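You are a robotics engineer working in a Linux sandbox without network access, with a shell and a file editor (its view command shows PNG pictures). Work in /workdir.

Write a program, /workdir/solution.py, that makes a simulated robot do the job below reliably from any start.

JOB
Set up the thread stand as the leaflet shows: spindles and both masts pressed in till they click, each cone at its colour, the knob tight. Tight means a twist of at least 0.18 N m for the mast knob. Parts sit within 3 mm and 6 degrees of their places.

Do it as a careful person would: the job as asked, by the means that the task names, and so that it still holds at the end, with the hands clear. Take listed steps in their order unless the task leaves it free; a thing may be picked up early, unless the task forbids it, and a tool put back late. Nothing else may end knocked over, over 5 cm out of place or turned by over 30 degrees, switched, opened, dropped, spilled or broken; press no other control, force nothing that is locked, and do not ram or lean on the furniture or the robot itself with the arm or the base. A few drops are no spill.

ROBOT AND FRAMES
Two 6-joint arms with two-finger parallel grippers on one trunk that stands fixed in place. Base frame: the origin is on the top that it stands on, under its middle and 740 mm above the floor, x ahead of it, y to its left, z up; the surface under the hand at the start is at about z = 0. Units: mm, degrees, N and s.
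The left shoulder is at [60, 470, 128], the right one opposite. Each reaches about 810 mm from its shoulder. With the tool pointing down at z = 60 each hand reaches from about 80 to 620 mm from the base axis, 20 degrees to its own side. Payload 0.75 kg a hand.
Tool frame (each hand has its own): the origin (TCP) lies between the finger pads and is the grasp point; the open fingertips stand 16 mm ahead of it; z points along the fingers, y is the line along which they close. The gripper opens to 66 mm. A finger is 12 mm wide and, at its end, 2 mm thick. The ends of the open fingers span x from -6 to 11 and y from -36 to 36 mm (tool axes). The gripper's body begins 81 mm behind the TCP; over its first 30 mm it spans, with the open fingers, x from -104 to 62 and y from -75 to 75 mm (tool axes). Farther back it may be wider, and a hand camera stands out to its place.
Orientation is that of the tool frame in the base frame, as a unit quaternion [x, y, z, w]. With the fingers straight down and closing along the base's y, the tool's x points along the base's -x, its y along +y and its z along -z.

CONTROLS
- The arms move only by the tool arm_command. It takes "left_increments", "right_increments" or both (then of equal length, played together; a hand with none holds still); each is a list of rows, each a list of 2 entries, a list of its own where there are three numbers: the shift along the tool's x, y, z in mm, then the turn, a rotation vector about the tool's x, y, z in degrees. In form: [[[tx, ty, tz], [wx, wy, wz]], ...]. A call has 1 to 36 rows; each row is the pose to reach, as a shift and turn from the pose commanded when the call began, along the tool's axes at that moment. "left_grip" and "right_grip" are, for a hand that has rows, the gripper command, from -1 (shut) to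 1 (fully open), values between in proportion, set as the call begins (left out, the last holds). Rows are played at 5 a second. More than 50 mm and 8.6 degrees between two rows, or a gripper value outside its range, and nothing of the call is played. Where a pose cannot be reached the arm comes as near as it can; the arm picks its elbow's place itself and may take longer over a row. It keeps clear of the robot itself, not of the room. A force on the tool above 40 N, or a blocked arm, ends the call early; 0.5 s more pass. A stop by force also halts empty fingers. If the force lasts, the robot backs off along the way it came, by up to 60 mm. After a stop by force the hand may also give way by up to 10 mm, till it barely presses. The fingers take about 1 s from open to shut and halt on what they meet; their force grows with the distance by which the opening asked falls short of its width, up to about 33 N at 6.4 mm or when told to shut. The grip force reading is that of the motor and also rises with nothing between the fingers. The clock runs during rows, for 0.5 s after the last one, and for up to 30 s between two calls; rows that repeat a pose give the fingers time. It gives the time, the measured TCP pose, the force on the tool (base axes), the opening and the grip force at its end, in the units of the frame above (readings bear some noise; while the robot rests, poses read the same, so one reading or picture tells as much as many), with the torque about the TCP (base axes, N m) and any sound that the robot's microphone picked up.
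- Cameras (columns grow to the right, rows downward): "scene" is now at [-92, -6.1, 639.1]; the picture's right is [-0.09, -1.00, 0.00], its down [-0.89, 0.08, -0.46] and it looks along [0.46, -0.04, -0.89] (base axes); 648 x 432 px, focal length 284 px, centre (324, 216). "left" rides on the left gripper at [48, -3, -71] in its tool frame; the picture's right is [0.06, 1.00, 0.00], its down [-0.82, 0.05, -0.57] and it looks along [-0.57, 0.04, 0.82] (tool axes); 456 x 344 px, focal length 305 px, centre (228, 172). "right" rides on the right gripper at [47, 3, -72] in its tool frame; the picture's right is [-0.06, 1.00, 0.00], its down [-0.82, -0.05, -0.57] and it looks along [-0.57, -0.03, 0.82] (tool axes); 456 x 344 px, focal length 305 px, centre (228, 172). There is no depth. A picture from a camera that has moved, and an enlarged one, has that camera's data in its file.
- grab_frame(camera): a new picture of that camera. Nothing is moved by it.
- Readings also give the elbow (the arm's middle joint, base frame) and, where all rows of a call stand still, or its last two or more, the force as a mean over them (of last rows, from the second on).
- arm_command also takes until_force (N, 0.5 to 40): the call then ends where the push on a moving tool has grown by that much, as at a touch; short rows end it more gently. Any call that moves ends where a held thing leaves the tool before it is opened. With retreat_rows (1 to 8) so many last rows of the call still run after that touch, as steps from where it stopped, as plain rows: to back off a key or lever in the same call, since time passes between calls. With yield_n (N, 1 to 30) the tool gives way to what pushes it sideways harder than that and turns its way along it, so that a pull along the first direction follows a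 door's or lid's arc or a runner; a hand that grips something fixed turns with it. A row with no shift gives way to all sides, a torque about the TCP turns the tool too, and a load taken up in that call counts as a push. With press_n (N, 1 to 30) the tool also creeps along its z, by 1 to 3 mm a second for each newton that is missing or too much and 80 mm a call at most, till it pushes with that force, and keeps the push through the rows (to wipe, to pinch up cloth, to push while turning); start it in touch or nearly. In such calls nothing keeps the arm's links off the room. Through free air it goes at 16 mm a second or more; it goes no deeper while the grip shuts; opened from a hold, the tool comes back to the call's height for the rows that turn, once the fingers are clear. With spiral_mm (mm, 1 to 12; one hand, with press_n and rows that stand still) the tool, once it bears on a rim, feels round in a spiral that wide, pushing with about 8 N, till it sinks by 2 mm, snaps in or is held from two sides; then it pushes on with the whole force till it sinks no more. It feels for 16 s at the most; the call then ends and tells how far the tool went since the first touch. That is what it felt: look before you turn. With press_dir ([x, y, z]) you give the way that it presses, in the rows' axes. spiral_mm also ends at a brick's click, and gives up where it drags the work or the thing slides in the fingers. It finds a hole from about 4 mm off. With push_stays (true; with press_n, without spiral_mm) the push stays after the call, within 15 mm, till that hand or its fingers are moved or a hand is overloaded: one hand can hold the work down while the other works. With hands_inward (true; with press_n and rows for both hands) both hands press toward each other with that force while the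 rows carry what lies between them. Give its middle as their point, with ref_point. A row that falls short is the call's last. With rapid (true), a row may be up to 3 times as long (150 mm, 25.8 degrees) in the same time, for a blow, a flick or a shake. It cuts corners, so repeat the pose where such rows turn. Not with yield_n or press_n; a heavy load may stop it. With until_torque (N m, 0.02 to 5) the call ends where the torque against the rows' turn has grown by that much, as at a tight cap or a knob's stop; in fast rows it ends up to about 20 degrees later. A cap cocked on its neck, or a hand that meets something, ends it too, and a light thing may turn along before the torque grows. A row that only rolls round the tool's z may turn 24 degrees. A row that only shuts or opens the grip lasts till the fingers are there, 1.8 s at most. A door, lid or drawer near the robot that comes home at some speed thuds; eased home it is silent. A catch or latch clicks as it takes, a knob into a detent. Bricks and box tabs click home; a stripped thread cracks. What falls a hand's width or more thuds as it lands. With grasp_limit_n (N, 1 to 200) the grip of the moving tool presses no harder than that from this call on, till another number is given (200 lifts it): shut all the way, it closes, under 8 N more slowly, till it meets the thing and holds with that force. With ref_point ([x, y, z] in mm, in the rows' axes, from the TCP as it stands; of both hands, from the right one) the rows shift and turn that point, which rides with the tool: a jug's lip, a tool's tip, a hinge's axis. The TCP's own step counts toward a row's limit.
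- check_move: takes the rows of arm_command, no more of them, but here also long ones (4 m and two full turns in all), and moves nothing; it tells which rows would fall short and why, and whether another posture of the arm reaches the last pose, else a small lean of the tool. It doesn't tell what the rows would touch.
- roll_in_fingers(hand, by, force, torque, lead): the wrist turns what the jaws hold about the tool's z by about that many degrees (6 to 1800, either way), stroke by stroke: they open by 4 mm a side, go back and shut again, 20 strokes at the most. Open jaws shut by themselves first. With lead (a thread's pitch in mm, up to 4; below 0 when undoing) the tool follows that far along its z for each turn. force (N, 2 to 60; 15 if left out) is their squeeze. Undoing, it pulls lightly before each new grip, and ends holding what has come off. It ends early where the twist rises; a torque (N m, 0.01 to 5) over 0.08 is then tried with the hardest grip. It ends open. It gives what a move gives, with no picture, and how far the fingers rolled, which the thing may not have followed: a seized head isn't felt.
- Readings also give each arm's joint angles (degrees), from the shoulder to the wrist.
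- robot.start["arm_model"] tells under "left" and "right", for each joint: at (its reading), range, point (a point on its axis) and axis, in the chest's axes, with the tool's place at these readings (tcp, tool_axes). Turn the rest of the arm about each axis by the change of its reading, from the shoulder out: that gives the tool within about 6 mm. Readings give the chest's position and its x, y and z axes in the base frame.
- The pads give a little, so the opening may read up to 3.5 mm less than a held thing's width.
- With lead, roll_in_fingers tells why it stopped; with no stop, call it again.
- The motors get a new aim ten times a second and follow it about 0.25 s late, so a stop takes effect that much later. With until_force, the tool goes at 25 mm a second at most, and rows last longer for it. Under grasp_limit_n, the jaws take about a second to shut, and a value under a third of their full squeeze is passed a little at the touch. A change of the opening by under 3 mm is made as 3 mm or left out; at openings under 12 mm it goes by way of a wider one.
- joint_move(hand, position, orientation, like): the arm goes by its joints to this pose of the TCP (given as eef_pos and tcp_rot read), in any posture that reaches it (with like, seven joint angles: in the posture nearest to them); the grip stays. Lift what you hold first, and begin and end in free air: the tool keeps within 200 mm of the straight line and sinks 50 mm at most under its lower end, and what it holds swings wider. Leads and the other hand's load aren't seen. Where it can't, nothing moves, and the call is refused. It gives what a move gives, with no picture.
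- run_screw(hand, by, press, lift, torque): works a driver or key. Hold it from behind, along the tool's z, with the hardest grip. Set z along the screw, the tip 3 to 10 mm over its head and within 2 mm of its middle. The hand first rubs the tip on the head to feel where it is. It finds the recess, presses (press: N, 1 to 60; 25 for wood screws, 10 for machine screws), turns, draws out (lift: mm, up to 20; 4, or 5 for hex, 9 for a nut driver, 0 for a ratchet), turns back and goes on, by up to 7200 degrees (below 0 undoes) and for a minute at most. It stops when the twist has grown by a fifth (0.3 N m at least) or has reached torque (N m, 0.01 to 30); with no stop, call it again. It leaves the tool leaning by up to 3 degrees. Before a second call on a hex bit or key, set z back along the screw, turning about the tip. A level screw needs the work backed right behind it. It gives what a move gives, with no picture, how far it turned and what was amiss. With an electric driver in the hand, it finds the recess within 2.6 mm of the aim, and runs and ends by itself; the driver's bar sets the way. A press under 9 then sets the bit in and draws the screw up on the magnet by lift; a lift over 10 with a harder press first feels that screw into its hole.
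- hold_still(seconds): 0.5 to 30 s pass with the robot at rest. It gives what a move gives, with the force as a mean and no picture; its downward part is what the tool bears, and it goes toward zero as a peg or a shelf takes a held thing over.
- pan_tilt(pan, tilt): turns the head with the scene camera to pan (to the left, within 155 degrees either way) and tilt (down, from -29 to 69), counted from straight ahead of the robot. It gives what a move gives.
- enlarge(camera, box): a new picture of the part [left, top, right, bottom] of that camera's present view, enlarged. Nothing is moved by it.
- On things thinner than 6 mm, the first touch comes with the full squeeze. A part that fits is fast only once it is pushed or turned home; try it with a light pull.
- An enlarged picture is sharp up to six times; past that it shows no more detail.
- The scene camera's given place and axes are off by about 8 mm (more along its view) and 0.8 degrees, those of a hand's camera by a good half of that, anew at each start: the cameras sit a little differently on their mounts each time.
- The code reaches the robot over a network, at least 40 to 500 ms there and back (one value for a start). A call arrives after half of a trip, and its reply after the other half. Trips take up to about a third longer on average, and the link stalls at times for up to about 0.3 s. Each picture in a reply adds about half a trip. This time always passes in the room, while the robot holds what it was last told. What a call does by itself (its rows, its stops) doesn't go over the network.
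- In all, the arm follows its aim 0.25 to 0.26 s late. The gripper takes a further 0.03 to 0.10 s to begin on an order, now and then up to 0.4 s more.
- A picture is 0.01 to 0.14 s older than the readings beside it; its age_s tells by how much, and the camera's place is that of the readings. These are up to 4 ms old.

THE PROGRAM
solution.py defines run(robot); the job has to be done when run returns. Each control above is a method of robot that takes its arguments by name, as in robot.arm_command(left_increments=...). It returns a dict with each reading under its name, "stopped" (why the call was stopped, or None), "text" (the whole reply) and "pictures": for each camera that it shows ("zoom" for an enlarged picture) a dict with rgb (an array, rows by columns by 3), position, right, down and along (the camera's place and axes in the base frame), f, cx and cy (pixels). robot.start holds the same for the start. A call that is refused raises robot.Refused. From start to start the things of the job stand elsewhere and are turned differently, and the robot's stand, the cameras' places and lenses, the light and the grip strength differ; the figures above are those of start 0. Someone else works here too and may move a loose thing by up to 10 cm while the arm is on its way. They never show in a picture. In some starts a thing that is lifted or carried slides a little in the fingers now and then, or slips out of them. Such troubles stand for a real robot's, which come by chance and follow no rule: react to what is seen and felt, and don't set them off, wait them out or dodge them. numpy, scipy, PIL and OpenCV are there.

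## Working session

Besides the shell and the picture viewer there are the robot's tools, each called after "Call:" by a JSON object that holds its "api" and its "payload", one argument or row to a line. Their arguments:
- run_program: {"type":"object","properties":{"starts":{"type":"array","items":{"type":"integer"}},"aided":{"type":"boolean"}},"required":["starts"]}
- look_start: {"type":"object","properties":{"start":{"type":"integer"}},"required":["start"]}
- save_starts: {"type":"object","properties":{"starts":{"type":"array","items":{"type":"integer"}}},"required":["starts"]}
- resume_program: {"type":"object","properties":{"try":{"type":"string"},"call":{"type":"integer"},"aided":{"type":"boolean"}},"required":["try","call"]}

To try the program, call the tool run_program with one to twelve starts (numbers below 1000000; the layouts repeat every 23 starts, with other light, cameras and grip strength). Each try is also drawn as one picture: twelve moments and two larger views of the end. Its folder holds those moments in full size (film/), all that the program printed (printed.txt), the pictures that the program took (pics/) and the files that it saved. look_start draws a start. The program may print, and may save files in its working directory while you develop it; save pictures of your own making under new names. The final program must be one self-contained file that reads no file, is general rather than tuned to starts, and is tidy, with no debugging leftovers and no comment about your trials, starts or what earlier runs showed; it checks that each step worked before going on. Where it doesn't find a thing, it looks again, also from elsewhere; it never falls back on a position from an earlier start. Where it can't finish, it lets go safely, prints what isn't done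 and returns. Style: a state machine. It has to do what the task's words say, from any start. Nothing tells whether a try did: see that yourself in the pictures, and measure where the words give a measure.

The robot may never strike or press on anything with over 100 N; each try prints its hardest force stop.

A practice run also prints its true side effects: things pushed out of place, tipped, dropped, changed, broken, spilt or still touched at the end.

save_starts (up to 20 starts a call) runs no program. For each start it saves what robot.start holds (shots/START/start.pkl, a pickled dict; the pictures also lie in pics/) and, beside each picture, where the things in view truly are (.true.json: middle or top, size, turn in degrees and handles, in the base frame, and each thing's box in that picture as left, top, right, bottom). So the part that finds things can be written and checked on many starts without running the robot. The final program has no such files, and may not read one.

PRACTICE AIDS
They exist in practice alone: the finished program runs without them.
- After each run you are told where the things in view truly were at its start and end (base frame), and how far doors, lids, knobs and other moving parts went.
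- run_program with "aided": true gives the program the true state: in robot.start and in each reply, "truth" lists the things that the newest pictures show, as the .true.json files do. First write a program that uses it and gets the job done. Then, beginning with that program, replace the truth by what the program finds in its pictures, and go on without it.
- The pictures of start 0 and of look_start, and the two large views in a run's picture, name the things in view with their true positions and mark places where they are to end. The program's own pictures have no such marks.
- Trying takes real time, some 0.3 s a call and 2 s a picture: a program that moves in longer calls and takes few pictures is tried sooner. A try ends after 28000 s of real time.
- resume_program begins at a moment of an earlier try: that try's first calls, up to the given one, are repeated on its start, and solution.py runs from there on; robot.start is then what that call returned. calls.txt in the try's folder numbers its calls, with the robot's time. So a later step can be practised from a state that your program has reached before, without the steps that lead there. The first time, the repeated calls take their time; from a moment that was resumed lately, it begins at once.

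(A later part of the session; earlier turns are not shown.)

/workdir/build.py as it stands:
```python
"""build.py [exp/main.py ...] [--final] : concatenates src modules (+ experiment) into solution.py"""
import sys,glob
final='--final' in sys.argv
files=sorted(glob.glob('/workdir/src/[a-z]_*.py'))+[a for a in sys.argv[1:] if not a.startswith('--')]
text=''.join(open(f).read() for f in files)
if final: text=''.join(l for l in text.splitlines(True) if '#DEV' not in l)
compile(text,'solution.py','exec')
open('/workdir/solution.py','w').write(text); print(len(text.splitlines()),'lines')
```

```bash
cd /workdir && sed -n 1110,1560p solution.py
```

```text
@dataclass(eq=False)
class Thing:
    kind: Kind
    pose: np.ndarray
    colour: str = None
    slot: tuple = None      # its place in the rack
    seat: float = None      # where along the base it has been fitted
    home: bool = False      # whether it has been pressed home or tightened there
    presses: int = 0        # how often it has stood the hardest push there
    suspect: bool = False   # whether it needs a close look before it is taken

    def __str__(self):
        return f"{self.colour} cone" if self.kind is CONE else self.kind.name

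    def middle(self):
        return apply(self.pose, UP * self.kind.height / 2)

    def is_astray(self):
        """Whether a loose part rests otherwise than such parts are laid out."""
        return self.slot is None and (self.kind.patch is None or not is_upright(self.pose) or self.pose[2, 3] > 6)

    def same(self, other):
        return self is other or (other is not None and self.slot is not None and self.slot == other.slot)

    def share(self, view, colour):
        """How much of the thing's body has this colour in a view; NaN if it is out of view."""
        x, y, half_x, half_y, radius, bottom, top = self.kind.patch
        inner = skin((x, y, 0.6 * half_x, 0.6 * half_y, 0.6 * radius, bottom, top), 6.0)
        seen, hit = view.shows(colour, apply(self.pose, inner))
        return hit.sum() / seen.sum() if seen.mean() > 0.3 else np.nan

    def shows_in(self, view):
        """Whether enough of its outline is in view to find it by."""
        return len(outline_in(view, self.kind.shape, self.pose)[0]) >= 30

    def is_gone(self, view):
        return self.kind.patch is not None and self.share(view, "table") > 0.6

    def hide_in(self, view):
        for solid in self.kind.solids:
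            points = apply(self.pose, skin(solid))
            view.hide(points, points[:, 2].max() - 2)


# The robot's own fixed parts: what its arms and the camera's pole stand on, and that pole.
MOUNTS = Thing(Kind("mounts", None, (rod(55, 0, 15), rod(42, 0, 60, x=-5), *[
    solid for x, y, _ in SHOULDER.values()
    for solid in (rod(108, 0, 22, x, y), rod(72, 0, 85, x, y), rod(55, 0, 170, x, y))])), np.eye(4))
POLE = Thing(Kind("pole", None, (rod(42, 60, 700, x=-5),)), np.eye(4))


def candidates(view, kind, colour, count, taken):
    """The likeliest poses of a thing of this colour standing on the table, with their scores."""
    heights = np.linspace(*kind.patch[-2:], 3)
    body = np.mean([view.shows(colour, level(z))[1] for z in heights], 0).astype("f4")
    table = np.max([view.shows("table", level(z))[1] for z in (0, *heights[1:])], 0).astype("f4")
    body[taken] = 0
    half = int((norm(np.array(kind.patch[2:4])) + kind.patch[4] + 25) / CELL)
    around = np.dstack(np.mgrid[-half:half + 1, -half:half + 1]) * CELL
    yaws = [0.0] if kind.patch[4] else np.arange(0, 180, 4) * DEG
    scores = []
    for yaw in yaws:
        away = outside(kind.patch, around @ rot_z(yaw)[:2, :2])
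        within, halo = (away <= 0).astype("f4"), ((away > 8) & (away < 20)).astype("f4")
        share = [cv2.filter2D(image, -1, kernel / kernel.sum(), borderType=cv2.BORDER_CONSTANT)
                 for image, kernel in ((body, within), (table, halo))]
        scores.append(share[0] * share[1])
    score, yaw, found = np.max(scores, 0), np.take(yaws, np.argmax(scores, 0)), []
    for _ in range(count):
        best = np.unravel_index(score.argmax(), score.shape)
        found.append((flat(*GRID[best], yaw[best]), score[best]))
        score[footprint(found[-1][0], [kind.patch], 25)] = 0
    return found


def footprint(T, solids, margin):
    """The cells that these solids cover at pose T."""
    return distance_to(np.any([hull_of(np.c_[cells(apply(T, skin(solid)))]) for solid in solids], 0)) <= margin


def hull_of(indices):
    return cv2.fillConvexPoly(np.zeros(GRID.shape[:2], "u1"), cv2.convexHull(indices[:, ::-1].astype("i4")), 1) > 0


def distance_to(mask):
    return cv2.distanceTransform((mask == 0).astype("u1"), cv2.DIST_L2, 5) * CELL


def fit_standing(view, kind, guess, shift=6.0, slack=0.0):
    """Fits a thing that stands on the table; slack allows for an uncalibrated camera."""
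    yaws = (0, 22, 45, 67) if kind is EXTENSION else (0,)
    loose = spread(shift, 12 * slack, DEG * slack, 0.2 if kind is EXTENSION else 0.05 * bool(kind.sides))
    return max((Fit([view], kind.shape, guess @ flat(0, 0, yaw * DEG), loose) for yaw in yaws),
               key=lambda fit: fit.quality)


def fit_resting(views, kind, shape, guess, slack=1.0):
    """Fits a part that stands or lies at about guess, with less quality where much of it is hidden."""
    if is_upright(guess):
        loose = spread(4, slack, 0.3 * slack ** 2 * DEG, 0.2 * bool(kind.sides), kind.height / 2)
    elif kind is BAR:
        loose = spread((4, slack), 4, (0, 2 * DEG))
    else:
        loose = spread((slack, 4), 4, (5 * DEG, slack * DEG), 0, kind.height / 2)
    fit = Fit(views, shape, guess, loose, reaches=(4 + 2 * slack, 6, 4, 3, 2, 2)[slack == 1:])
    whole = Outline(apply(inv(fit.pose), views[0].pose[:3, 3]), fit.pose[2, :3])
    shape(whole)
    shown = max(len(outline_in(view, shape, fit.pose)[0]) for view in views)
    fit.quality *= min(1, shown / (0.75 * len(np.vstack(whole.rows))))
    return fit


def rummage(view, rests, centre, span):
    """For each of these rests, its likeliest place within span of a point: (score, pose, shape), the best first."""
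    trials = [(score, T, shape) for rest, shape in rests
              for T, score in search(view, shape, pose(centre) @ rest, (span, span, 0, 0, 0, 0), pose(centre))]
    return sorted(trials, key=lambda trial: -trial[0])


def fits_about(view, kind, centre, span):
    """Fits of a part that stands or lies within span of a point, from its likeliest poses there."""
    trials = rummage(view, kind.rests, centre, span)
    best = trials[:3] + [trial for trial in trials[3:] if trial[2] == kind.shape][:1]
    return [fit_resting([view], kind, shape, T) for score, T, shape in best if score > 0.12]


def either_way(kind, T):
    """A fallen part's pose, and the same with its ends changed over."""
    return [T, T @ pose(UP * kind.height, rot_y(np.pi) @ rot_z(np.pi))][:1 + (T[2, 2] < 0.8 and kind.height > 80)]


def fit_in_hole(views, kind, mouth, depth):
    """Fits a rod that stands in a hole, right down in it or cocked in its mouth."""
    down = [search(view, kind.shape, mouth @ pose(-UP * depth), (10, 10, 0, 0, 0, 0))[0][0] for view in views]
    cocked = [mouth @ T @ pose(R=rot_y(18 * DEG)) @ inv(T) @ pose(-UP * 4) for T in turned_round(36)]
    fits = [fit_resting(views, kind, kind.shape, T, 5) for T in down + cocked]
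    for fit in fits:
        fit.quality *= gap(fit.pose, mouth) < 14 and -depth - 4 < fit.pose[2, 3] - mouth[2, 3] < 3
    return max(fits, key=lambda fit: fit.quality)


def identify(views, kind, point, holes):
    """The best fit of a part that rests about a point: on the table, in a hole, or anyhow on top of something."""
    fits = [fit_resting(views, kind, fit.shape, T) for view in views
            for fit in fits_about(view, kind, np.r_[point[:2], 0], 30) for T in either_way(kind, fit.pose)]
    fits += [fit_in_hole(views, kind, *hole) for hole in holes if gap(hole[0], pose(point)) < 35]
    if len(views) > 1 and max((fit.quality for fit in fits), default=0) < 0.75:
        trials = []
        for first, second in zip(views, views[1:] + views[:1]):
            for score, T, shape in rummage(first, kind.tumbles, np.r_[point[:2], 10], 30)[:40]:
                middle = apply(T, UP * kind.height / 2)
                sight = pose(middle, np.linalg.svd((middle - first.pose[:3, 3])[None])[2].T)
                T, more = search(second, shape, T, (28, 2, 2, 0, 0, 0), sight)[0]
                trials.append((score + more, T, shape))
        for _, guess, shape in sorted(trials, key=lambda trial: -trial[0])[:8]:
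            for T in either_way(kind, guess):
                fit = fit_resting(views, kind, shape, T, 5)
                fit.quality -= 0.08
                fits += [fit] if -3 < apply(fit.pose, kind.sections)[..., 2].min() < 30 else []
    return max(fits, key=lambda fit: fit.quality, default=None)


def has_hole(view, T):
    """Whether the middle of the knob's face at T is much darker than the rest of it."""
    rim = KNOB.sections[0] / KNOB.profile[0][0]
    light = view.sample(view.project(apply(T, np.multiply.outer((0, 1, 2, 3, 4, 8), rim))), 1.0).mean(-1)
    return np.median(light[-1]) - np.percentile(light[:-1], 5) > 0.45


def levelled(kind, T):
    """A standing part's pose without the slight lean of a fit."""
    return shifted(flat(0, 0, yaw_of(T), -kind.grip), apply(T, UP * kind.grip)) if is_upright(T) else T


def is_upright(T):
    return lean_of(T) < 6 * DEG


def tags_shown(view, base):
    """How much of the four colour tags shows where they belong on a base at this pose."""
    spots = np.array([(x, TAG_Y + y, PLATE_TOP) for x in range(-15, 16, 5) for y in range(-12, 13, 3)])
    return sum(view.shows(colour, apply(base, spots + (seat, 0, 0)))[1].mean() for colour, seat in SEATS.items())


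class World:
    """The things on the table as last seen, the parts fitted so far, and where there is room."""

    WANTED = [(BAR, "black", 1), *[(CONE, colour, 1) for colour in SEATS],
              (HOLDER, "black", 4), (KNOB, "red", 1), (EXTENSION, "black", 1), (SPINDLE, None, 4), (MAST, None, 1)]

    def __init__(self):
        self.base = self.rack = self.carried = None
        self.loose, self.fitted, self.slots = [], [], None
        self.bare = self.wall_distance = None
        self.shunned = []   # tool poses at which something went wrong

    def racked(self):
        return [Thing(kind, self.rack.pose @ pose((x, 0, z)), slot=(kind, x, z)) for kind, x, z in self.slots]

    def things(self):
        return [self.base, self.rack, *self.racked(), *self.loose, *self.fitted]

    def obstacles(self, without=None):
        return Obstacles([t for t in self.things() if not t.same(without)], self.wall_distance, self.shunned)

    def take(self, thing):
        self.forget(thing)
        self.bare |= footprint(thing.pose, thing.kind.solids, 10) & (thing.slot is None)
        self.carried = thing
        for other in self.loose:
            other.suspect |= not is_upright(other.pose)

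    def put(self, thing):
        self.carried = None
        if thing.slot:
            self.slots.append(thing.slot)
        else:
            (self.loose if thing.seat is None else self.fitted).append(thing)

    def undo_click(self):
        """Books the last part that was clicked in as loose again."""
        for thing in [t for t in self.fitted if t.kind in CLICK_IN][-1:]:
            thing.home, thing.presses = False, 0

    def move_base(self, T):
        for thing in self.fitted:
            thing.pose = T @ inv(self.base.pose) @ thing.pose
        self.base.pose = T

    def survey(self, view):
        """Finds everything in a picture of the whole table."""
        self.find_base(view)
        self.find_rack(view)
        self.bare = view.shows("table", level(0))[1]
        if self.wall_distance is None:
            self.find_walls(view)
        self.find_loose(view)

    def find_base(self, view):
        if self.base:
            for thing in self.fitted:
                thing.hide_in(view)
            fit = Fit([view], base_shape, self.base.pose, spread(5, yaw=0.03))
            view.cover[:] = -np.inf
            if fit.quality > 0.6:
                if norm(fit.pose - self.base.pose)[:2].max() > 3:
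                    self.move_base(fit.pose)
                return
        guess, score = candidates(view, BASE, "white", 1, self.taken([]))[0]
        guess = max(guess, guess @ flat(0, 2 * BASE.patch[1], np.pi), key=lambda T: tags_shown(view, T))
        fit = fit_standing(view, BASE, guess, slack=not self.base)
        if score < 0.3 or fit.quality < 0.4:
            raise Setback("the base was not found")
        self.base = self.base or Thing(BASE, np.eye(4), "white")
        self.move_base(flat(*view.on_plane(view.project(apply(fit.pose, UP * 20)), 20)[:2], yaw_of(fit.pose)))

    def find_rack(self, view):
        guess, score = candidates(view, RACK, "wood", 1, self.taken([self.base]))[0]
        if score < 0.4:
            if self.rack is None:
                raise Setback("the rack was not found")
            return
        ways = [fit_standing(view, RACK, guess).pose @ flat(0, 0, yaw) for yaw in (0, np.pi)]
        if self.rack is None:
            self.slots = list(RACK_SLOTS)
            _, x, z = RACK_SLOTS[-1]
            merits = [search(view, mast_shape, T @ pose((x, 0, z)), (8, 8, 0, 0, 0, 0), step=1.5)[0][1] for T in ways]
        else:
            merits = [T[:3, 0] @ self.rack.pose[:3, 0] for T in ways]
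        self.rack = Thing(RACK, ways[np.argmax(merits)], "wood")

    def find_walls(self, view):
        """What is pale and large beyond the parts is the leaflet.

        A wall runs along the table's left edge, and things stand on the far half of the table to its right.
        """
        pale = view.shows("white", level(0))[1] & (GRID[..., 0] > 380) & (GRID[..., 1] > -250)
        pale &= ~footprint(self.base.pose, BASE.solids, 35)
        pale = distance_to(distance_to(~pale) > 18) <= 18
        pale = distance_to(distance_to(pale) > 70) > 70
        across = np.nonzero(self.bare[(GRID[:, 0, 0] > 100) & (GRID[:, 0, 0] < 600)].sum(0) > 15)[0]
        pale[:, across.max():] = True
        pale[GRID[:, 0, 0] > 515, :max(across.min() - 10, 1)] = True
        self.wall_distance = distance_to(np.maximum.accumulate(pale, 0))

    def missing(self):
        """The parts whose whereabouts are not known."""
        known = [(t.kind, t.colour) for t in (*self.racked(), *self.loose, *self.fitted, self.carried) if t]
        missing = [Thing(kind, None, colour) for kind, colour, count in self.WANTED
                   if known.count((kind, colour)) < count]
        return sorted(missing, key=lambda thing: ORDER.index(thing.kind))

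    def forget(self, thing):
        self.slots = [slot for slot in self.slots if slot != thing.slot]
        self.loose = [t for t in self.loose if t is not thing]

    def holes(self, kind):
        """The empty holes that such a part fits into: their mouths and depths."""
        holes = [(self.rack.pose @ pose((x, 0, RACK.height)), RACK.height - z) for owner, x, z in RACK_SLOTS
                 if owner is kind and (owner, x, z) not in self.slots]
        return holes + [(self.base.pose @ pose((x, 0, SEAT_TOP)), SEAT_TOP - kind.seat) for x in SEATS.values()
                        if kind is SPINDLE and all(t.seat != x for t in self.fitted)]

    def hide_in(self, view, but=None):
        """Covers the walls and the known things in a view."""
        for thing in [MOUNTS] + self.things():
            if thing is not but:
                thing.hide_in(view)
        behind = view.on_plane(np.dstack(np.indices(view.cover.shape)[::-1]), 0)
        view.cover[self.wall_distance[cells(behind)] < 3] = np.inf

    def hunt(self, view, thing, earlier=None):
        """The likeliest poses of a missing part in a view, the best first."""
        self.hide_in(view, but=self.base)
        kind, news, fits = thing.kind, view.news(earlier), []
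        self.base.hide_in(view)
        top = hull_of(np.argwhere(distance_to(~self.bare) > 10)) & (self.wall_distance > 10)
        for z, area in ((0, top), (SEAT_TOP, footprint(self.base.pose, BASE.solids[:1], 0))):
            seen, coloured = view.shows(thing.colour or "table", level(z + 8))
            likely = (seen if kind in CLICK_IN else coloured) & area & view.at(news, view.project(level(z + 8)))
            for i, j in itertools.product(*[range(0, n, 20) for n in area.shape]):
                if likely[i:i + 20, j:j + 20].sum() > 6:
                    fits += fits_about(view, kind, np.r_[GRID[i, j] + 10 * CELL, z], 33)
        fits += [fit_in_hole([view], kind, *hole) for hole in self.holes(kind)]
        fits = [fit for fit in fits if fit.quality > 0.33 and top[cells(apply(fit.pose, UP * kind.height / 2))]]
        for fit in fits:
            fit.quality *= view.at(news, outline_in(view, fit.shape, fit.pose)[1]).mean()
        chosen = []
        for fit in sorted(fits, key=lambda fit: -fit.quality):
            found = Thing(kind, fit.pose, thing.colour)
            if (fit.quality > 0.3 and (not thing.colour or found.share(view, thing.colour) > 0.4)
                    and all(norm(found.middle() - t.middle()) > 35 for t in chosen)):
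                chosen.append(found)
        return chosen

    def taken(self, things):
        return np.any([footprint(t.pose, t.kind.solids, 5) for t in (MOUNTS, *things)], 0)

    def find_loose(self, view):
        """Brings the loose parts up to date; one that is not seen stays unless its place is bare."""
        found = [t for t in self.loose if t.is_astray() and not t.is_gone(view)]
        taken = self.taken([self.base, self.rack, *found])
        for kind, colour, count in self.WANTED:
            count -= sum(t.kind is kind and t.colour == colour for t in (*self.fitted, *found, self.carried) if t)
            seen = []
            for guess, score in candidates(view, kind, colour, count + 1, taken) if count and colour else ():
                fit = fit_standing(view, kind, guess)
                if score > (0.62 if colour == "black" else 0.3) and fit.quality > 0.45:
                    seen.append((score * fit.quality, Thing(kind, fit.pose, colour)))
            seen = [thing for _, thing in sorted(seen, key=lambda s: -s[0])]
            seen += [Thing(kind, t.pose, colour) for t in self.loose
                     if t.kind is kind and t.colour == colour and t not in found and not t.is_gone(view)
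                     and all(gap(t.pose, other.pose) > 35 for other in seen)]
            found += seen[:count]
            taken |= self.taken(seen[:count])
        self.loose = found


class Obstacles:
    """Tells how far points are from the robot's fixed parts, the walls and some things."""

    LEAN = 0.4      # the leaflet leans back, which leaves more room higher up

    def __init__(self, things, wall_distance, shunned=()):
        self.wall_distance, self.shunned = wall_distance, shunned
        solids = [(t.pose @ pose((x, y, (bottom + top) / 2)), (half_x, half_y, (top - bottom) / 2), radius)
                  for t in (MOUNTS, POLE, *things)
                  for x, y, half_x, half_y, radius, bottom, top in t.kind.solids]
        self.frames, self.half, self.radius = (np.array(column, "f4") for column in zip(*solids))
        self.extent = (np.abs(self.frames[:, :3, :3]) @ self.half[..., None])[..., 0] + self.radius[:, None]

    def dislike(self, T):
        return sum(2.0 for S in self.shunned if gap(S, T) < 60 and effort(pose(R=S[:3, :3]), pose(R=T[:3, :3])) < 100)

    def clearance(self, points, enough=50.0):
        low, high = points.min(0), points.max(0)
        near = (np.abs(self.frames[:, :3, 3] - (low + high) / 2) < self.extent + (high - low) / 2 + enough).all(1)
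        frames, half = self.frames[near], self.half[near, None]
        d = np.maximum(np.abs((points.astype("f4") - frames[:, None, :3, 3]) @ frames[:, :3, :3]) - half, 0)
        side = np.hypot(d[..., 0], d[..., 1]) - self.radius[near, None]
        solids = np.where(d[..., 2] > 0, np.hypot(np.maximum(side, 0), d[..., 2]), side).min(initial=enough)
        return min(solids, self.wall_distance[cells(points - points[:, 2:] * (self.LEAN, 0, 0))].min() - 3)


# ---------------------------------------------------------------- planning hand moves

WALL_ROOM = 85.0                    # the upper arm's corner keeps this far from a wall
SHOULDER_ROOM = 116.0               # the controller keeps the hand this far from its shoulder
PARK = {"left": tool_down((330, 440, 300), -10 * DEG), "right": tool_down((300, -450, 290), 10 * DEG)}
CRUISE = 135.0                      # long ways are taken at a height that clears any loose part
HEADINGS = np.arange(24) * 15 * DEG
TILTS = np.array([0, 10, 20, -15, 30, -30, 40, -40, 50]) * DEG


def clearance(hand, T, opening, obstacles, load=None):
    """How near the arm comes to anything with its tool at T; far below zero if it cannot be there."""
    q = inverse(hand, T)
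    if joint_margin(q) < 0:
        return -100.0
    corner, elbow, wrist, _ = links(hand, q)
    if obstacles.wall_distance[cells(corner)] < WALL_ROOM:
        return -100.0
    points = apply(T, hand_points(round(opening)))
    if load is not None:
        points = np.vstack([points, apply(T, load)])
    forearm = obstacles.clearance(np.linspace(elbow, wrist, 10), 90) - 38
    rail = apply(T, skin(RAIL))
    shoulder = (norm(rail[:, :2] - SHOULDER[hand][:2]) + np.maximum(rail[:, 2] - 200, 0)).min() - SHOULDER_ROOM
    table = min(3 * points[:, 2].min() + 4, points[:len(PALM), 2].min() + 1)
    return min(obstacles.clearance(points), forearm, shoulder, table)


def strain(hand, T):
    """A cost for joints near the ends of their ranges."""
    room = joint_room(inverse(hand, T)) / DEG
    return float(np.sum(np.maximum(1 - room / (20, 10, 30, 40, 20, 50, 12), 0) ** 2 * (1, 1, 3, 1, 1, 1, 2)))


def find_route(hand, A, B, opening, obstacles, load=None, margin=16.0):
    """Poses to pass through from A to B that keep clear of everything; a load stays upright."""
    ends = [(T, clearance(hand, T, opening, obstacles, load)) for T in (A, B)]

    def needed(T):
        return min(margin, *[room - 1.5 + 0.15 * max(norm((T - end)[:3, 3]) - 25 * (room < 4), 0)
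                             for end, room in ends])

    def passable(P, Q):
        poses = between(P, Q, np.linspace(0, 1, int(effort(P, Q) / 16) + 2))
        joints = [inverse(hand, T) for T in poses]
        if any(q is None for q in joints) or np.abs(np.diff(joints, axis=0)).max() > 25 * DEG:
            return False
        order = np.argsort(np.arange(len(poses)) * 0.618 % 1)[::-1]
        return all(clearance(hand, poses[i], opening, obstacles, load) >= needed(poses[i]) for i in order)

    def ways_up(T):
        ways = [shifted(T, UP * rise) for rise in (20, 45, 80, 130, 190)]
        return [T] + list(itertools.takewhile(lambda P: passable(T, P), ways))

    def cost(vias):
        lowest = [apply(T, [TIPS] if load is None else load)[:, 2].min() for T in vias]
        return length([A, *vias, B]) + min(gap(A, B), 300) / 100 * np.maximum(CRUISE - np.array(lowest), 0).sum()

    starts, goals = ways_up(A), ways_up(B)
    for P, Q in sorted(itertools.product(starts, goals), key=cost):
        if passable(P, Q):
            return [P] * (P is not A) + [Q] + [B] * (Q is not B)
    random = np.random.default_rng(0)
    trees = [[[A, P] for P in starts[-2:]], [[B, Q] for Q in goals[-2:]]]
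    for attempt in range(400):
```

```bash
cd /workdir && sed -n 1560,2090p solution.py
```

```text
    for attempt in range(400):
        middle = between(A, B, [random.uniform()])[0]
        scatter = min(40 + 2 * attempt, 160)
        R = rot_z(random.uniform(-np.pi, np.pi) * min(0.2 + attempt / 40, 1)) @ middle[:3, :3]
        if load is None and attempt % 2:
            R = tool_down((0, 0, 0), heading_of(pose(R=R)))[:3, :3]
        via = pose([*(middle[:2, 3] + random.normal(0, scatter, 2)), random.uniform(150, 370)], R)
        if clearance(hand, via, opening, obstacles, load) < margin:
            continue
        joined = []
        for tree in trees:
            nearest = sorted(tree, key=lambda way: length(way + [via]))[:4]
            joined.append(next((way for way in nearest if passable(way[-1], via)), None))
            if joined[-1]:
                tree.append(joined[-1] + [via])
        if all(joined):
            return joined[0][1:] + [via] + joined[1][::-1]
    raise Setback(f"the {hand} hand found no clear way")


def length(poses):
    return sum(effort(P, Q) for P, Q in zip(poses, poses[1:]))


def holding(kind, spin, tilt):
    """The tool's pose in a part's frame when it holds the part."""
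    T = tool_down((0, 0, 0), spin, tilt)
    return shifted(T, UP * kind.grip - apply(T, PAD))


def grasp(P, kind, spin, tilt):
    """The tool's pose on a part at P, drawn back as far as the fingertips need to clear the table."""
    T = P @ holding(kind, spin, tilt)
    lowest = apply(T, finger_points(0, 1, back=16))[:, 2].min()
    return backed(T, max(1 - lowest, 0) / max(-T[2, 2], 0.5))


def wide_for(kind):
    return min(kind.width + 20, 64)


def backed(T, by):
    """The tool drawn back along its own axis."""
    return T @ pose((0, 0, -by))


def stand_off(kind):
    """How far the hand stays back from a part to look at it."""
    return kind.height - kind.grip + 28


def best_spin(hand, kind, P, tilt, rise, obstacles, extra=None):
    """The best way round to hold a part at P, open, back off and be higher by rise; (cost, spin)."""
    best = (np.inf, None)
    if norm(P[:2, 3] - SHOULDER[hand][:2]) > 605 + 200 * abs(np.sin(tilt)):
        return best
    for spin in np.arange(kind.sides) * 2 * np.pi / kind.sides if kind.sides else HEADINGS:
        T = P @ holding(kind, spin, tilt)
        if abs(T[2, 1]) > 0.15 or T[2, 2] > -0.4:
            continue
        T = grasp(P, kind, spin, tilt)
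        poses = [T, backed(T, stand_off(kind)), shifted(T, UP * rise)]
        if min(joint_margin(inverse(hand, S)) for S in poses) < 2 * DEG:
            continue
        cost = max(strain(hand, S) for S in poses) + obstacles.dislike(T) + (extra(T) if extra else 0)
        if cost < best[0]:
            room = min(clearance(hand, S, wide_for(kind), obstacles) for S in poses)
            cost += max(1 - room / 20, 0) ** 2 * 3 + (0 if room > 4 else 5 if room > 0.5 else np.inf)
            best = min(best, (cost, spin), key=lambda b: b[0])
    return best


@dataclass
class Carry:
    """One hand takes a thing and sets it down at goal: on the stand at seat, in the rack, or on the table."""

    thing: Thing
    goal: np.ndarray
    seat: float
    hand: str
    tilt: float
    cost: float = 0.0
    pick_tilt: float = 0.0
    pick_spin: float = 0.0
    place_spin: float = 0.0
    slot: tuple = None
    tries: int = 0      # how often it has been planned anew
    lowerings: int = 0  # how often the part has been lowered

    def depth(self):
        """How far the part sinks into its place."""
        kind = self.thing.kind
        return RACK.height - self.slot[2] if self.slot else 0 if self.seat is None else kind.entry - kind.seat

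    def rise_at_pick(self):
        return 35 if self.thing.pose[2, 3] > 2 else 20

    def rise_at_goal(self):
        """How far above its place the part waits for a last look."""
        return self.depth() + (24 if self.goal[2, 3] < 100 else 14)

    def plan_placing(self, obstacles):
        cost, self.place_spin = best_spin(self.hand, self.thing.kind, self.goal, self.tilt,
                                          self.rise_at_goal(), obstacles)
        self.cost += cost
        return cost < np.inf


def tilts_for(thing, goal):
    """How the hand may be tilted on a part as it sets it down and as it takes it: (tilt, cost, tilt).

    The table leaves room to turn a fallen part by little over a right angle; it drops the rest of the way.
    """
    if is_upright(thing.pose):
        low, high = thing.kind.tilts
        return [(tilt, (tilt / (30 * DEG)) ** 2, tilt) for tilt in TILTS if low - 1e-6 < tilt < high + 1e-6]
    before, after = lean_of(thing.pose), lean_of(goal)
    mean, rest = (before + after) / 2, max(before - after - 94 * DEG, 0) / 2
    return [(side * (mean + more - rest), (more / (25 * DEG)) ** 2, side * (mean + more + rest))
            for more in np.array([0, 4, -4, 8, -8, 20, -20, 35, -35]) * DEG for side in (1, -1) if rest < 11 * DEG]


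def plan_carry(thing, goal, seat, obstacles):
    """The best way for one hand to carry a thing to goal; None if there is none."""
    kind, best = thing.kind, None
    for tilts, hand in itertools.product(tilts_for(thing, goal), HANDS):
        carry = Carry(thing, goal, seat, hand, *tilts)
        plan_picking = functools.partial(best_spin, hand, kind, thing.pose, carry.pick_tilt,
                                         carry.rise_at_pick(), obstacles)
        if (best and best.cost < carry.cost) or not (is_upright(thing.pose) or plan_picking()[0] < np.inf):
            continue
        if not carry.plan_placing(obstacles):
            continue
        roll = inverse(hand, grasp(goal, kind, carry.place_spin, carry.tilt))[5]
        cost, carry.pick_spin = plan_picking(lambda T: 0.05 * abs(inverse(hand, T)[5] - roll))
        carry.cost += cost
        if carry.cost < (best.cost if best else np.inf):
            best = carry
    return best


def plan_press(point, obstacles, preferred):
    """The best hand and tool pose to press straight down on a point with the fingertips."""
    options = []
    for hand, tilt, heading in itertools.product(HANDS, TILTS[:3], HEADINGS):
        T = tool_down((0, 0, 0), heading, tilt)
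        T = shifted(T, point - apply(T, TIPS))
        above = shifted(T, UP * 14)
        if joint_margin(inverse(hand, above)) > 2 * DEG and joint_margin(inverse(hand, T)) > 2 * DEG:
            out = T[:2, 3] - SHOULDER[hand][:2]
            askew = abs(wrap(heading - np.arctan2(out[1], out[0])))
            cost = strain(hand, above) + (tilt / (20 * DEG)) ** 2 + 0.2 * askew + (hand != preferred)
            cost += obstacles.dislike(T)
            options.append((cost, hand, T))
    for _, hand, T in sorted(options, key=lambda option: option[0]):
        if clearance(hand, T, 20, obstacles) > 7:
            return hand, T
    raise Setback("no hand can press there")


def plan_inspection(thing, obstacles):
    """Hands and tool poses from which to look at a part, the best first and no two alike."""
    options, chosen = [], []
    for hand, tilt, heading in itertools.product(HANDS, TILTS[:7], HEADINGS[::2]):
        T = backed(thing.pose @ holding(thing.kind, heading, tilt), stand_off(thing.kind))
        if joint_margin(inverse(hand, T)) > 2 * DEG:
            options.append((strain(hand, T) + (tilt / (20 * DEG)) ** 2, hand, T))
    for _, hand, T in sorted(options, key=lambda option: option[0]):
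        if len(chosen) < 2 and all(effort(T, S) > 200 for _, S in chosen) and clearance(hand, T, 66, obstacles) > 12:
            chosen.append((hand, T))
    return chosen


def plan_looks(hand, targets, obstacles, count, margin, distances=(210, 330)):
    """Tool poses, as unlike each other as may be, from which the hand's camera sees the targets."""
    random, options = np.random.default_rng(1), []
    for _ in range(400):
        T = tool_down((0, 0, 0), random.uniform(-np.pi, np.pi), random.uniform(-20, 35) * DEG)
        sight = np.array([48, 0, -71]) + np.array([-0.42, 0, 0.91]) * random.uniform(*distances)
        T = shifted(T, targets[random.integers(len(targets))] - apply(T, sight))
        q = inverse(hand, T)
        if joint_margin(q) > 10 * DEG and abs(q[5]) < 125 * DEG and clearance(hand, T, 66, obstacles) > margin:
            options.append((q, T))
    if not options:
        return []
    joints = np.array([q for q, _ in options]) * (2, 1, 1, 1, 1, 0.5)
    chosen = [norm(joints - joints.mean(0)).argmin()]
    while len(chosen) < min(count, len(options)):
        chosen.append(np.min([norm(joints - joints[i]) for i in chosen], 0).argmax())
    return [options[i][1] for i in chosen[:1] + sorted(chosen[1:], key=lambda i: joints[i, 5])]


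# ---------------------------------------------------------------- planning the job

def seats_for(kind):
    return list(SEATS.values()) if kind in ORDER[:3] else [0.0]


def seated(kind, base, seat):
    return base @ pose((seat, 0, kind.seat))


def obstacles_when(world, thing, base):
    """The obstacles there will be when it is this part's turn, with the base at this pose."""
    turn_of = ORDER.index(thing.kind)
    fitted = [Thing(kind, seated(kind, base, seat)) for kind in ORDER[:turn_of] for seat in seats_for(kind)]
    fitted += [Thing(t.kind, seated(t.kind, base, t.seat)) for t in world.fitted if t.kind is thing.kind]
    waiting = [t for t in world.racked() + world.loose if ORDER.index(t.kind) >= turn_of and not t.same(thing)]
    return fitted + [Thing(BASE, base), world.rack], waiting


def can_be_fitted(world, thing, at, base):
    """Whether one hand will be able to take a part from at straight to its place."""
    stand, waiting = obstacles_when(world, thing, base)
    seat = max(free_seats(world, thing), key=lambda x: norm(apply(base, (x, 0, 0)) - SHOULDER["right"]))
    obstacles = Obstacles(stand + waiting, world.wall_distance)
    carry = plan_carry(Thing(thing.kind, at), seated(thing.kind, base, seat), seat, obstacles)
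    return carry is not None and carry.cost < 5


def spots_for(world, thing, keep_out):
    """Poses on the bare table with room for a part all round."""
    blocked = ~(world.bare | footprint(thing.pose, thing.kind.solids, 30))
    blocked = distance_to(distance_to(~blocked) > 5) <= 5
    blocked |= keep_out | (world.wall_distance < 40) | (GRID[..., 0] < 10) | (np.abs(GRID[..., 1]) > 540)
    for other in [MOUNTS] + world.things():
        if not other.same(thing):
            blocked |= footprint(other.pose, other.kind.solids, 8)
    room = distance_to(blocked)
    _, _, half_x, half_y, radius = thing.kind.solids[0][:5]
    points = GRID[::5, ::5].reshape(-1, 2)
    spine = np.linspace(-half_x, half_x, 21)[:, None] if thing.kind is BAR else np.zeros((1, 1))
    for yaw in np.arange(0, 180, 15) * DEG if thing.kind.sides else (0.0,):
        spare = room[cells(points[:, None] + spine * rot_z(yaw)[:2, 0])].min(1) - 1.3 * half_y - radius
        for point, extra in zip(points[spare > 10], spare[spare > 10]):
            yield flat(*point, yaw), extra


def plan_set_aside(world, thing, base, keep_out, only_useful=False):
    """A carry to a spot on the table from which the part can be fitted when its turn comes."""
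    seat = SEATS[thing.colour] if thing.kind is CONE else 0.0
    stand = Thing(BASE, base)
    takers = [hand for hand in HANDS if norm(apply(base, (seat, 0, 0))[:2] - SHOULDER[hand][:2]) < 590] or HANDS
    givers = [hand for hand in HANDS if norm(thing.pose[:2, 3] - SHOULDER[hand][:2]) < 660] or HANDS

    def cost(spot):
        T, spare = spot
        reach = {hand: norm(T[:2, 3] - SHOULDER[hand][:2]) for hand in HANDS}
        far = sum(min(max(reach[hand] - 500, 280 - reach[hand], 0) for hand in hands) for hands in (givers, takers))
        return (far / 40 + max(35 - spare, 0) / 12 + gap(T, thing.pose) / 400
                + max(elbow_room(thing.kind) + 15 - distance_from_row(stand.pose, T), 0) / 8)

    obstacles, spots = world.obstacles(thing), sorted(spots_for(world, thing, keep_out), key=cost)
    limit, options = 5 if is_upright(thing.pose) else 8, []
    for T in unlike([T for T, _ in spots], 40):
        if carry := plan_carry(thing, T, None, obstacles):
            useful = can_be_fitted(world, thing, T, base)
            if useful and carry.cost < limit:
                return carry
            options.append((max(carry.cost, limit) + 2 * (not useful), carry))
    cost, fallback = min(options, key=lambda option: option[0], default=(np.inf, None))
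    if cost > limit + 2 and not is_upright(thing.pose):
        roomy = unlike([T for T, spare in spots if spare > thing.kind.height / 2 + 5], 10)
        return plan_turning(thing, roomy, obstacles) or fallback
    return None if only_useful else fallback


def unlike(poses, count):
    """The first few poses, leaving out those that are much like one before."""
    chosen = []
    for T in poses:
        if len(chosen) < count and all(gap(T, S) + 100 * abs(wrap(yaw_of(T) - yaw_of(S), np.pi)) > 35 for S in chosen):
            chosen.append(T)
    return chosen


def plan_turning(thing, spots, obstacles):
    """A carry that lays a fallen part on its side in such a way that a hand can stand it up."""
    options = []
    for T in spots:
        for yaw in HEADINGS[::3]:
            goal = flat(*T[:2, 3], yaw) @ thing.kind.lying
            first = plan_carry(thing, goal, None, obstacles)
            second = first and plan_carry(Thing(thing.kind, goal), T, None, obstacles)
            options += [(first.cost + 2 * second.cost, first)] if second else []
        if len(options) > 4:
            break
    return min(options, key=lambda option: option[0], default=(0, None))[1]


def plan_tipping(bar, obstacles):
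    """A hand, and the poses in which it takes the guide bar on its edge and leans it past its balance."""
    foot, options = flat(*bar.middle()[:2], yaw_of(bar.pose)), []
    for aside, side in itertools.product((0, 25, -25, 50, -50), (1, -1)):
        passed = [apply(foot @ flat(0, y), BAR.skin) for y in np.linspace(0, aside - 19 * side, 4)]
        if obstacles.clearance(passed[-1]) < 10 or obstacles.clearance(np.vstack(passed[1:])) < 0:
            continue
        leant = foot @ pose((0, aside, 11), turn((side * 45 * DEG, 0, 0)))
        for hand, along, spin, tilt in itertools.product(HANDS, (0, 40, -40), (0, np.pi), TILTS[:5]):
            hold = tool_down((along, 0, 11), spin, tilt) @ pose(-TIPS)
            first, last = foot @ hold, leant @ hold
            poses = [backed(first, 35), first, shifted(first, UP * 10), last, backed(last, 35)]
            room = min(clearance(hand, T, 30, obstacles) for T in poses)
            if room > 3:
                cost = max(strain(hand, T) + obstacles.dislike(T) for T in poses) + abs(tilt) + abs(along) / 40
                options.append((cost + max(1 - room / 15, 0) * 3 + abs(aside) / 100, hand, poses))
    if not options:
        raise Setback("no hand can tip the guide bar over")
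    return min(options, key=lambda option: option[0])[1:]


def plan_putting_down(world, carry):
    """A carry that gets the part in hand back into the rack or onto the table."""
    thing = carry.thing
    slots = [slot for slot in RACK_SLOTS if slot[0] is thing.kind and slot not in world.slots]
    goals = [(world.rack.pose @ pose((x, 0, z)), (kind, x, z)) for kind, x, z in slots]
    spots = sorted(spots_for(world, thing, False), key=lambda s: gap(s[0], thing.pose) + 8 * max(35 - s[1], 0))
    goals += [(T if is_upright(carry.goal) else T @ thing.kind.lying, None) for T, _ in spots[:400:8]]
    obstacles = world.obstacles()
    for goal, slot in goals:
        down = Carry(thing, goal, None, carry.hand, carry.tilt, slot=slot)
        if down.plan_placing(obstacles):
            return down
    raise Setback(f"there is no room to put the {thing} down")


def distance_from_row(base, T):
    return outside(block(145, 0, 0, 0), apply(inv(base), T[:3, 3]))


def elbow_room(kind):
    """How far a loose part has to be from the row of seats for the hand to get at it."""
    return {BAR: 100, KNOB: 90, CONE: 85}.get(kind, 75)


# ---------------------------------------------------------------- planning where the base goes

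GYRATION = 170.0    # how the base's friction resists turning, against sliding
DETOURS = [(1, 0), (1, -25 * DEG), (1, 25 * DEG), (0.5, 0), (0.6, -50 * DEG), (0.6, 50 * DEG)]


def pulled(base, seat, to, steps):
    """The poses that the base passes through when the seat at one end is pulled straight to a point."""
    poses = [base]
    step = (to - apply(base, (seat, 0, 0))[:2]) / steps
    for _ in range(steps):
        lever = poses[-1][:2, 1] * seat / GYRATION
        slide = np.linalg.solve(np.eye(2) + np.outer(lever, lever), step)
        poses.append(flat(*(poses[-1][:2, 3] + slide), yaw_of(poses[-1]) + lever @ slide / GYRATION))
    return poses


@dataclass
class Pull:
    """A hand grips an end seat of the base, its fingers one behind the other, and slides it."""

    hand: str
    grip: np.ndarray    # the tool's pose in the base's frame
    poses: list         # the base's poses on the way


def plan_pull(base, seat, to, obstacles):
    way = to - apply(base, (seat, 0, 0))[:2]
    poses = pulled(base, seat, to, int(norm(way) / 12) + 1)
    if min(obstacles.fixed.clearance(apply(B, skin(BASE.solids[0]))) for B in poses[1:]) < obstacles.gap:
        return None
    options = []
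    for hand, side, tilt in itertools.product(HANDS, (-1, 1), (0, 15 * DEG)):
        T = tool_down((0, 0, 0), np.arctan2(way[1], way[0]) + side * np.pi / 2 - yaw_of(poses[len(poses) // 2]), tilt)
        grip = shifted(T, (seat, 0, SEAT_TOP - 0.5) - apply(T, PAD))
        tools = [backed(poses[0] @ grip, 45), poses[0] @ grip, poses[-1] @ grip, backed(poses[-1] @ grip, 30)]
        if min(joint_margin(inverse(hand, S)) for S in tools) > 6 * DEG:
            options.append((max(strain(hand, S) for S in tools) + 4 * tilt, hand, grip))
    for _, hand, grip in sorted(options, key=lambda option: option[0]):
        if min(clearance(hand, B @ grip, 66, obstacles.tall) for B in poses[::-2] + poses[:1]) > 8:
            return Pull(hand, grip, poses)
    return None


def workable(base, slack=0.0):
    """Whether the right hand can turn the knob and reach every seat with the base here."""
    reach = norm(apply(base, [(x, 0, 0) for x in (0, -145, 145)])[:, :2] - SHOULDER["right"][:2])
    return (reach[0] < 444 + slack and reach[1:].max() < 582 + slack and norm(base[:2, 3]) > 195 - slack
            and apply(base, skin(BASE.solids[0], 200.0))[:, 0].min() > 10 - slack)


def plan_pulls(base, goal, obstacles):
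    """Pulls at the two ends in turn that bring the base near goal; None if they don't."""
    pulls = []
    for _ in range(6):
        errors = {seat: apply(goal, (seat, 0, 0))[:2] - apply(base, (seat, 0, 0))[:2] for seat in (-145.0, 145.0)}
        if max(map(norm, errors.values())) < 25 and workable(base, 6):
            return pulls
        pull = None
        for seat, (share, veer) in itertools.product(sorted(errors, key=lambda x: -norm(errors[x])), DETOURS):
            way = rot_z(veer)[:2, :2] @ errors[seat]
            way *= share * min(1, 130 / (abs(way @ base[:2, 1]) + 1), 200 / (norm(way) + 1))
            if not pull and norm(way) > (8 if (share, veer) == DETOURS[0] else 35):
                pull = plan_pull(base, seat, apply(base, (seat, 0, 0))[:2] + way, obstacles)
        if not pull:
            return None
        pulls.append(pull)
        base = pull.poses[-1]
    return None


class Move:
    """A plan to bring the base to goal: the pulls, and the loose parts that are in the way."""

    def __init__(self, world, goal):
        self.goal, self.cost = goal, np.inf
        self.fixed = Obstacles([world.rack], world.wall_distance)
        self.tall = Obstacles([world.rack, *world.racked()], world.wall_distance)
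        self.gap = min(14, self.fixed.clearance(apply(world.base.pose, skin(BASE.solids[0]))) - 2)
        self.pulls = plan_pulls(world.base.pose, goal, self)
        if self.pulls is None:
            return
        self.poses = [B for pull in self.pulls for B in pull.poses[1:]]
        self.end = self.poses[-1] if self.poses else world.base.pose
        self.in_the_way = [t for t in world.loose if self.is_hindered_by(t, world)]
        self.cost = (sum(0.4 + length(pull.poses) / 400 for pull in self.pulls) + len(self.in_the_way)
                     + working_cost(self.end[None])[0])

    def is_hindered_by(self, thing, world):
        if not self.pulls:
            return False
        points = apply(thing.pose, skin(thing.kind.solids[0]))
        nearest = [outside(BASE.solids[0], apply(inv(B), points)).min() for B in [world.base.pose] + self.poses]
        if (min(nearest[1:]) < min(15, nearest[0] - 2)
                or distance_from_row(self.end, thing.pose) < elbow_room(thing.kind)):
            return True
        alone = Obstacles([thing], world.wall_distance)
        return thing.kind.height > 50 and any(
            clearance(pull.hand, B @ pull.grip, 66, alone) < 8 for pull in self.pulls for B in pull.poses[::2])

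    def swept(self):
        return np.any([footprint(B, BASE.solids[:1], 12) for B in self.poses], 0)


def working_cost(bases):
    """For each pose of the base, a cost for the long reaches and hand-overs that it needs."""
    seats = bases[:, None, :2, 3] + np.array(list(SEATS.values()))[:, None] * bases[:, None, :2, 0]
    left, right = (norm(seats - SHOULDER[hand][:2]) for hand in HANDS)
    near_pole = np.maximum(170 - norm(seats).min(1), 0) / 50
    return np.clip((left - 540) / 110, 0, 1).sum(1) * 0.7 + (np.maximum(right - 530, 0) / 70).sum(1) + near_pole


def plan_move(world):
    """The cheapest Move to a pose where the arms can do the whole job."""
    now = world.base.pose
    goals = np.array([flat(*(SHOULDER["right"][:2] + reach * rot_z(bearing)[:2, 0]), yaw_of(now) + turned)
                      for reach in (440, 425, 410) for bearing in np.arange(40, 82, 2) * DEG
                      for turned in np.arange(-70, 71, 5) * DEG])
    goals = goals[[workable(goal) for goal in goals]]

    def nearest(thing):
        points = apply(thing.pose, skin(thing.kind.solids[0], 20.0))
        return outside(BASE.solids[0], (points - goals[:, None, :3, 3]) @ goals[:, :3, :3]).min(1)
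    ends = np.array([(-145, 0, 0, 1), (145, 0, 0, 1)]).T
    costs = working_cost(goals) + norm(((goals - now) @ ends).transpose(0, 2, 1)).sum(1) / 250
    costs += sum(nearest(thing) < 20 for thing in world.loose)
    costs[(nearest(world.rack) < 20) | (nearest(MOUNTS) < 20)] = np.inf
    moves = []
    for i in np.argsort(costs)[:np.isfinite(costs).sum()]:
        move = Move(world, goals[i])
        moves += [move] if move.pulls is not None else []
        if len(moves) == 40:
            break
    if not moves:
        raise Setback("there is no way to slide the base within reach")
    return min(moves, key=lambda move: move.cost)


# ---------------------------------------------------------------- what to do next

def due(world):
    """The kind of part that the leaflet has next; None once all are fitted."""
    return next((kind for kind in ORDER if sum(t.kind is kind for t in world.fitted) < len(seats_for(kind))), None)


def free_seats(world, thing):
    taken = [t.seat for t in world.fitted if t.kind is thing.kind]
    seats = [SEATS[thing.colour]] if thing.kind is CONE else seats_for(thing.kind)
    return [seat for seat in seats if seat not in taken]


def plan_clearing(world):
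    """A carry that takes a waiting part from beside the base, where the parts before it would shut it in."""
    base = world.base.pose
    for thing in world.loose:
        if (is_upright(thing.pose) and distance_from_row(base, thing.pose) < elbow_room(thing.kind) + 10
                and not can_be_fitted(world, thing, thing.pose, base)):
            if carry := plan_set_aside(world, thing, base, False, only_useful=True):
                return carry
    return None


def plan_fitting(world, things):
    """A carry that fits one of these parts, or else stands it where it can be fitted from, or clears round it."""
    base, options = world.base.pose, []
    for thing in things:
        shoulder = SHOULDER["left" if thing.pose[1, 3] > 100 else "right"]
        reach, seat = max((norm((apply(base, (x, 0, 0)) - shoulder)[:2]), x) for x in free_seats(world, thing))
        rank = (not thing.is_astray(), -round(reach), thing.slot[1] if thing.slot else gap(thing.pose, base))
        options.append((rank, seat, thing))
    for limit, (_, seat, thing) in itertools.product((5, np.inf), sorted(options, key=lambda option: option[0])):
        if is_upright(thing.pose):
            carry = plan_carry(thing, seated(thing.kind, base, seat), seat, world.obstacles(thing))
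            if carry and carry.cost < limit:
                return carry
        only_useful = limit < np.inf and is_upright(thing.pose)
        if thing.slot is None and (carry := plan_set_aside(world, thing, base, False, only_useful)):
            return carry
    for thing in things:
        around = footprint(thing.pose, thing.kind.solids, 100)
        for other in sorted(world.loose, key=lambda t: gap(t.pose, thing.pose)):
            if other is not thing and (around & footprint(other.pose, other.kind.solids, 0)).any():
                if carry := plan_set_aside(world, other, base, around):
                    return carry
    raise Setback(f"no hand can get the {things[0]} to its place")


# ---------------------------------------------------------------- the state machine

HEAD_POSES = [(0, 62), (10, 58), (-10, 58)]     # pan and tilt, in degrees
TIGHT = 0.23                                    # N m, a margin over what the job asks


def wiggles(attempt):
    """Where to try a part that sticks, in mm, mm and degrees from its place: near it, then on wider rings."""
    if attempt % 3 == 0:
```

```bash
cd /workdir && cp -r src src_bak16 && grep -n "trial" src/*.py && sed -i 's/\btrials\b/matches/g; s/\btrial\b/match/g' src/f_world.py && grep -n "match" src/f_world.py && python3 build.py --final && awk 'length>120' solution.py | wc -l && sed -n '/def press(self):/,/def recover/p' solution.py
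```

```text
src/f_world.py:139:    trials = [(score, T, shape) for rest, shape in rests
src/f_world.py:141:    return sorted(trials, key=lambda trial: -trial[0])
src/f_world.py:146:    trials = rummage(view, kind.rests, centre, span)
src/f_world.py:147:    best = trials[:3] + [trial for trial in trials[3:] if trial[2] == kind.shape][:1]
src/f_world.py:172:        trials = []
src/f_world.py:178:                trials.append((score + more, T, shape))
src/f_world.py:179:        for _, guess, shape in sorted(trials, key=lambda trial: -trial[0])[:8]:
139:    matches = [(score, T, shape) for rest, shape in rests
141:    return sorted(matches, key=lambda match: -match[0])
146:    matches = rummage(view, kind.rests, centre, span)
147:    best = matches[:3] + [match for match in matches[3:] if match[2] == kind.shape][:1]
172:        matches = []
178:                matches.append((score + more, T, shape))
179:        for _, guess, shape in sorted(matches, key=lambda match: -match[0])[:8]:
2676 lines
0
    def press(self):
        thing = next(t for t in self.world.fitted if not t.home)

        def top():
            return apply(seated(thing.kind, self.world.base.pose, thing.seat), UP * (thing.kind.height + 1))
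        hand, T = plan_press(top(), self.world.obstacles(thing), self.busy)
        arm, planned, fresh = self.rig.arms[hand], top(), hand != self.busy
        self.travel(arm, shifted(T, UP * 14), 0)
        if fresh:
            self.sight_base(self.look(arm, self.world.base), 3)
        T = shifted(T, top() - planned)
        arm.ease(T, (8, 3))
        arm.settle(shifted(T, UP * 3))
        thing.home = arm.press()
        firm = abs(arm.pose()[2, 3] - T[2, 3] + 1) < 4
        arm.glide(shifted(T, UP * 16), step=6)
        thing.presses += firm
        thing.home |= thing.presses > 1     # it stays put under the hardest push, so it has clicked before
        if not thing.home:
            self.doubtful = thing
            raise Setback(f"the {thing} did not click")
        return self.choose

    def tighten(self):
        knob = self.doubtful = self.world.fitted[-1]
        hand = min(HANDS, key=lambda hand: norm(knob.pose[:3, 3] - SHOULDER[hand]))
        arm, out = self.rig.arms[hand], knob.pose[:3, 3] - SHOULDER[hand]
        self.travel(arm, tool_down(knob.pose[:3, 3] + UP * 38, np.arctan2(out[1], out[0])), 46)
        knob.pose = self.sight_part(arm, knob, knob.pose, 4)
        hold, clicks = np.r_[knob.pose[:2, 3], KNOB.seat + 20], self.rig.clicks
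        for stroke in range(14):
            arm.roll(-150 * DEG, 23 * DEG)
            if stroke == 0:
                arm.ease(tool_down(hold, heading_of(arm.pose())), (8, 3, 0))
            arm.settle(tool_down(hold, heading_of(arm.pose())), 1.8)
            self.grip(arm, knob, KNOB.width)
            arm.bear_down(1 if stroke else 4)   # a hand that creeps up would lift the knob off, or part the masts
            resists = arm.roll(150 * DEG, 12 * DEG, until_torque=0.15)
            if self.rig.clicks < clicks:
                self.hopeless = True    # they cannot be pressed together through the knob
                raise Setback("the masts have come apart")
            knob.home = bool(resists) and arm.wring(TIGHT + 0.05) >= TIGHT
            arm.relax()
            arm.set_opening(44)
            if knob.home:
                self.doubtful = None
                arm.glide(shifted(arm.pose(), UP * 22), step=8)
                return self.choose
        raise Setback("the knob does not come tight")

    def recover(self):
```

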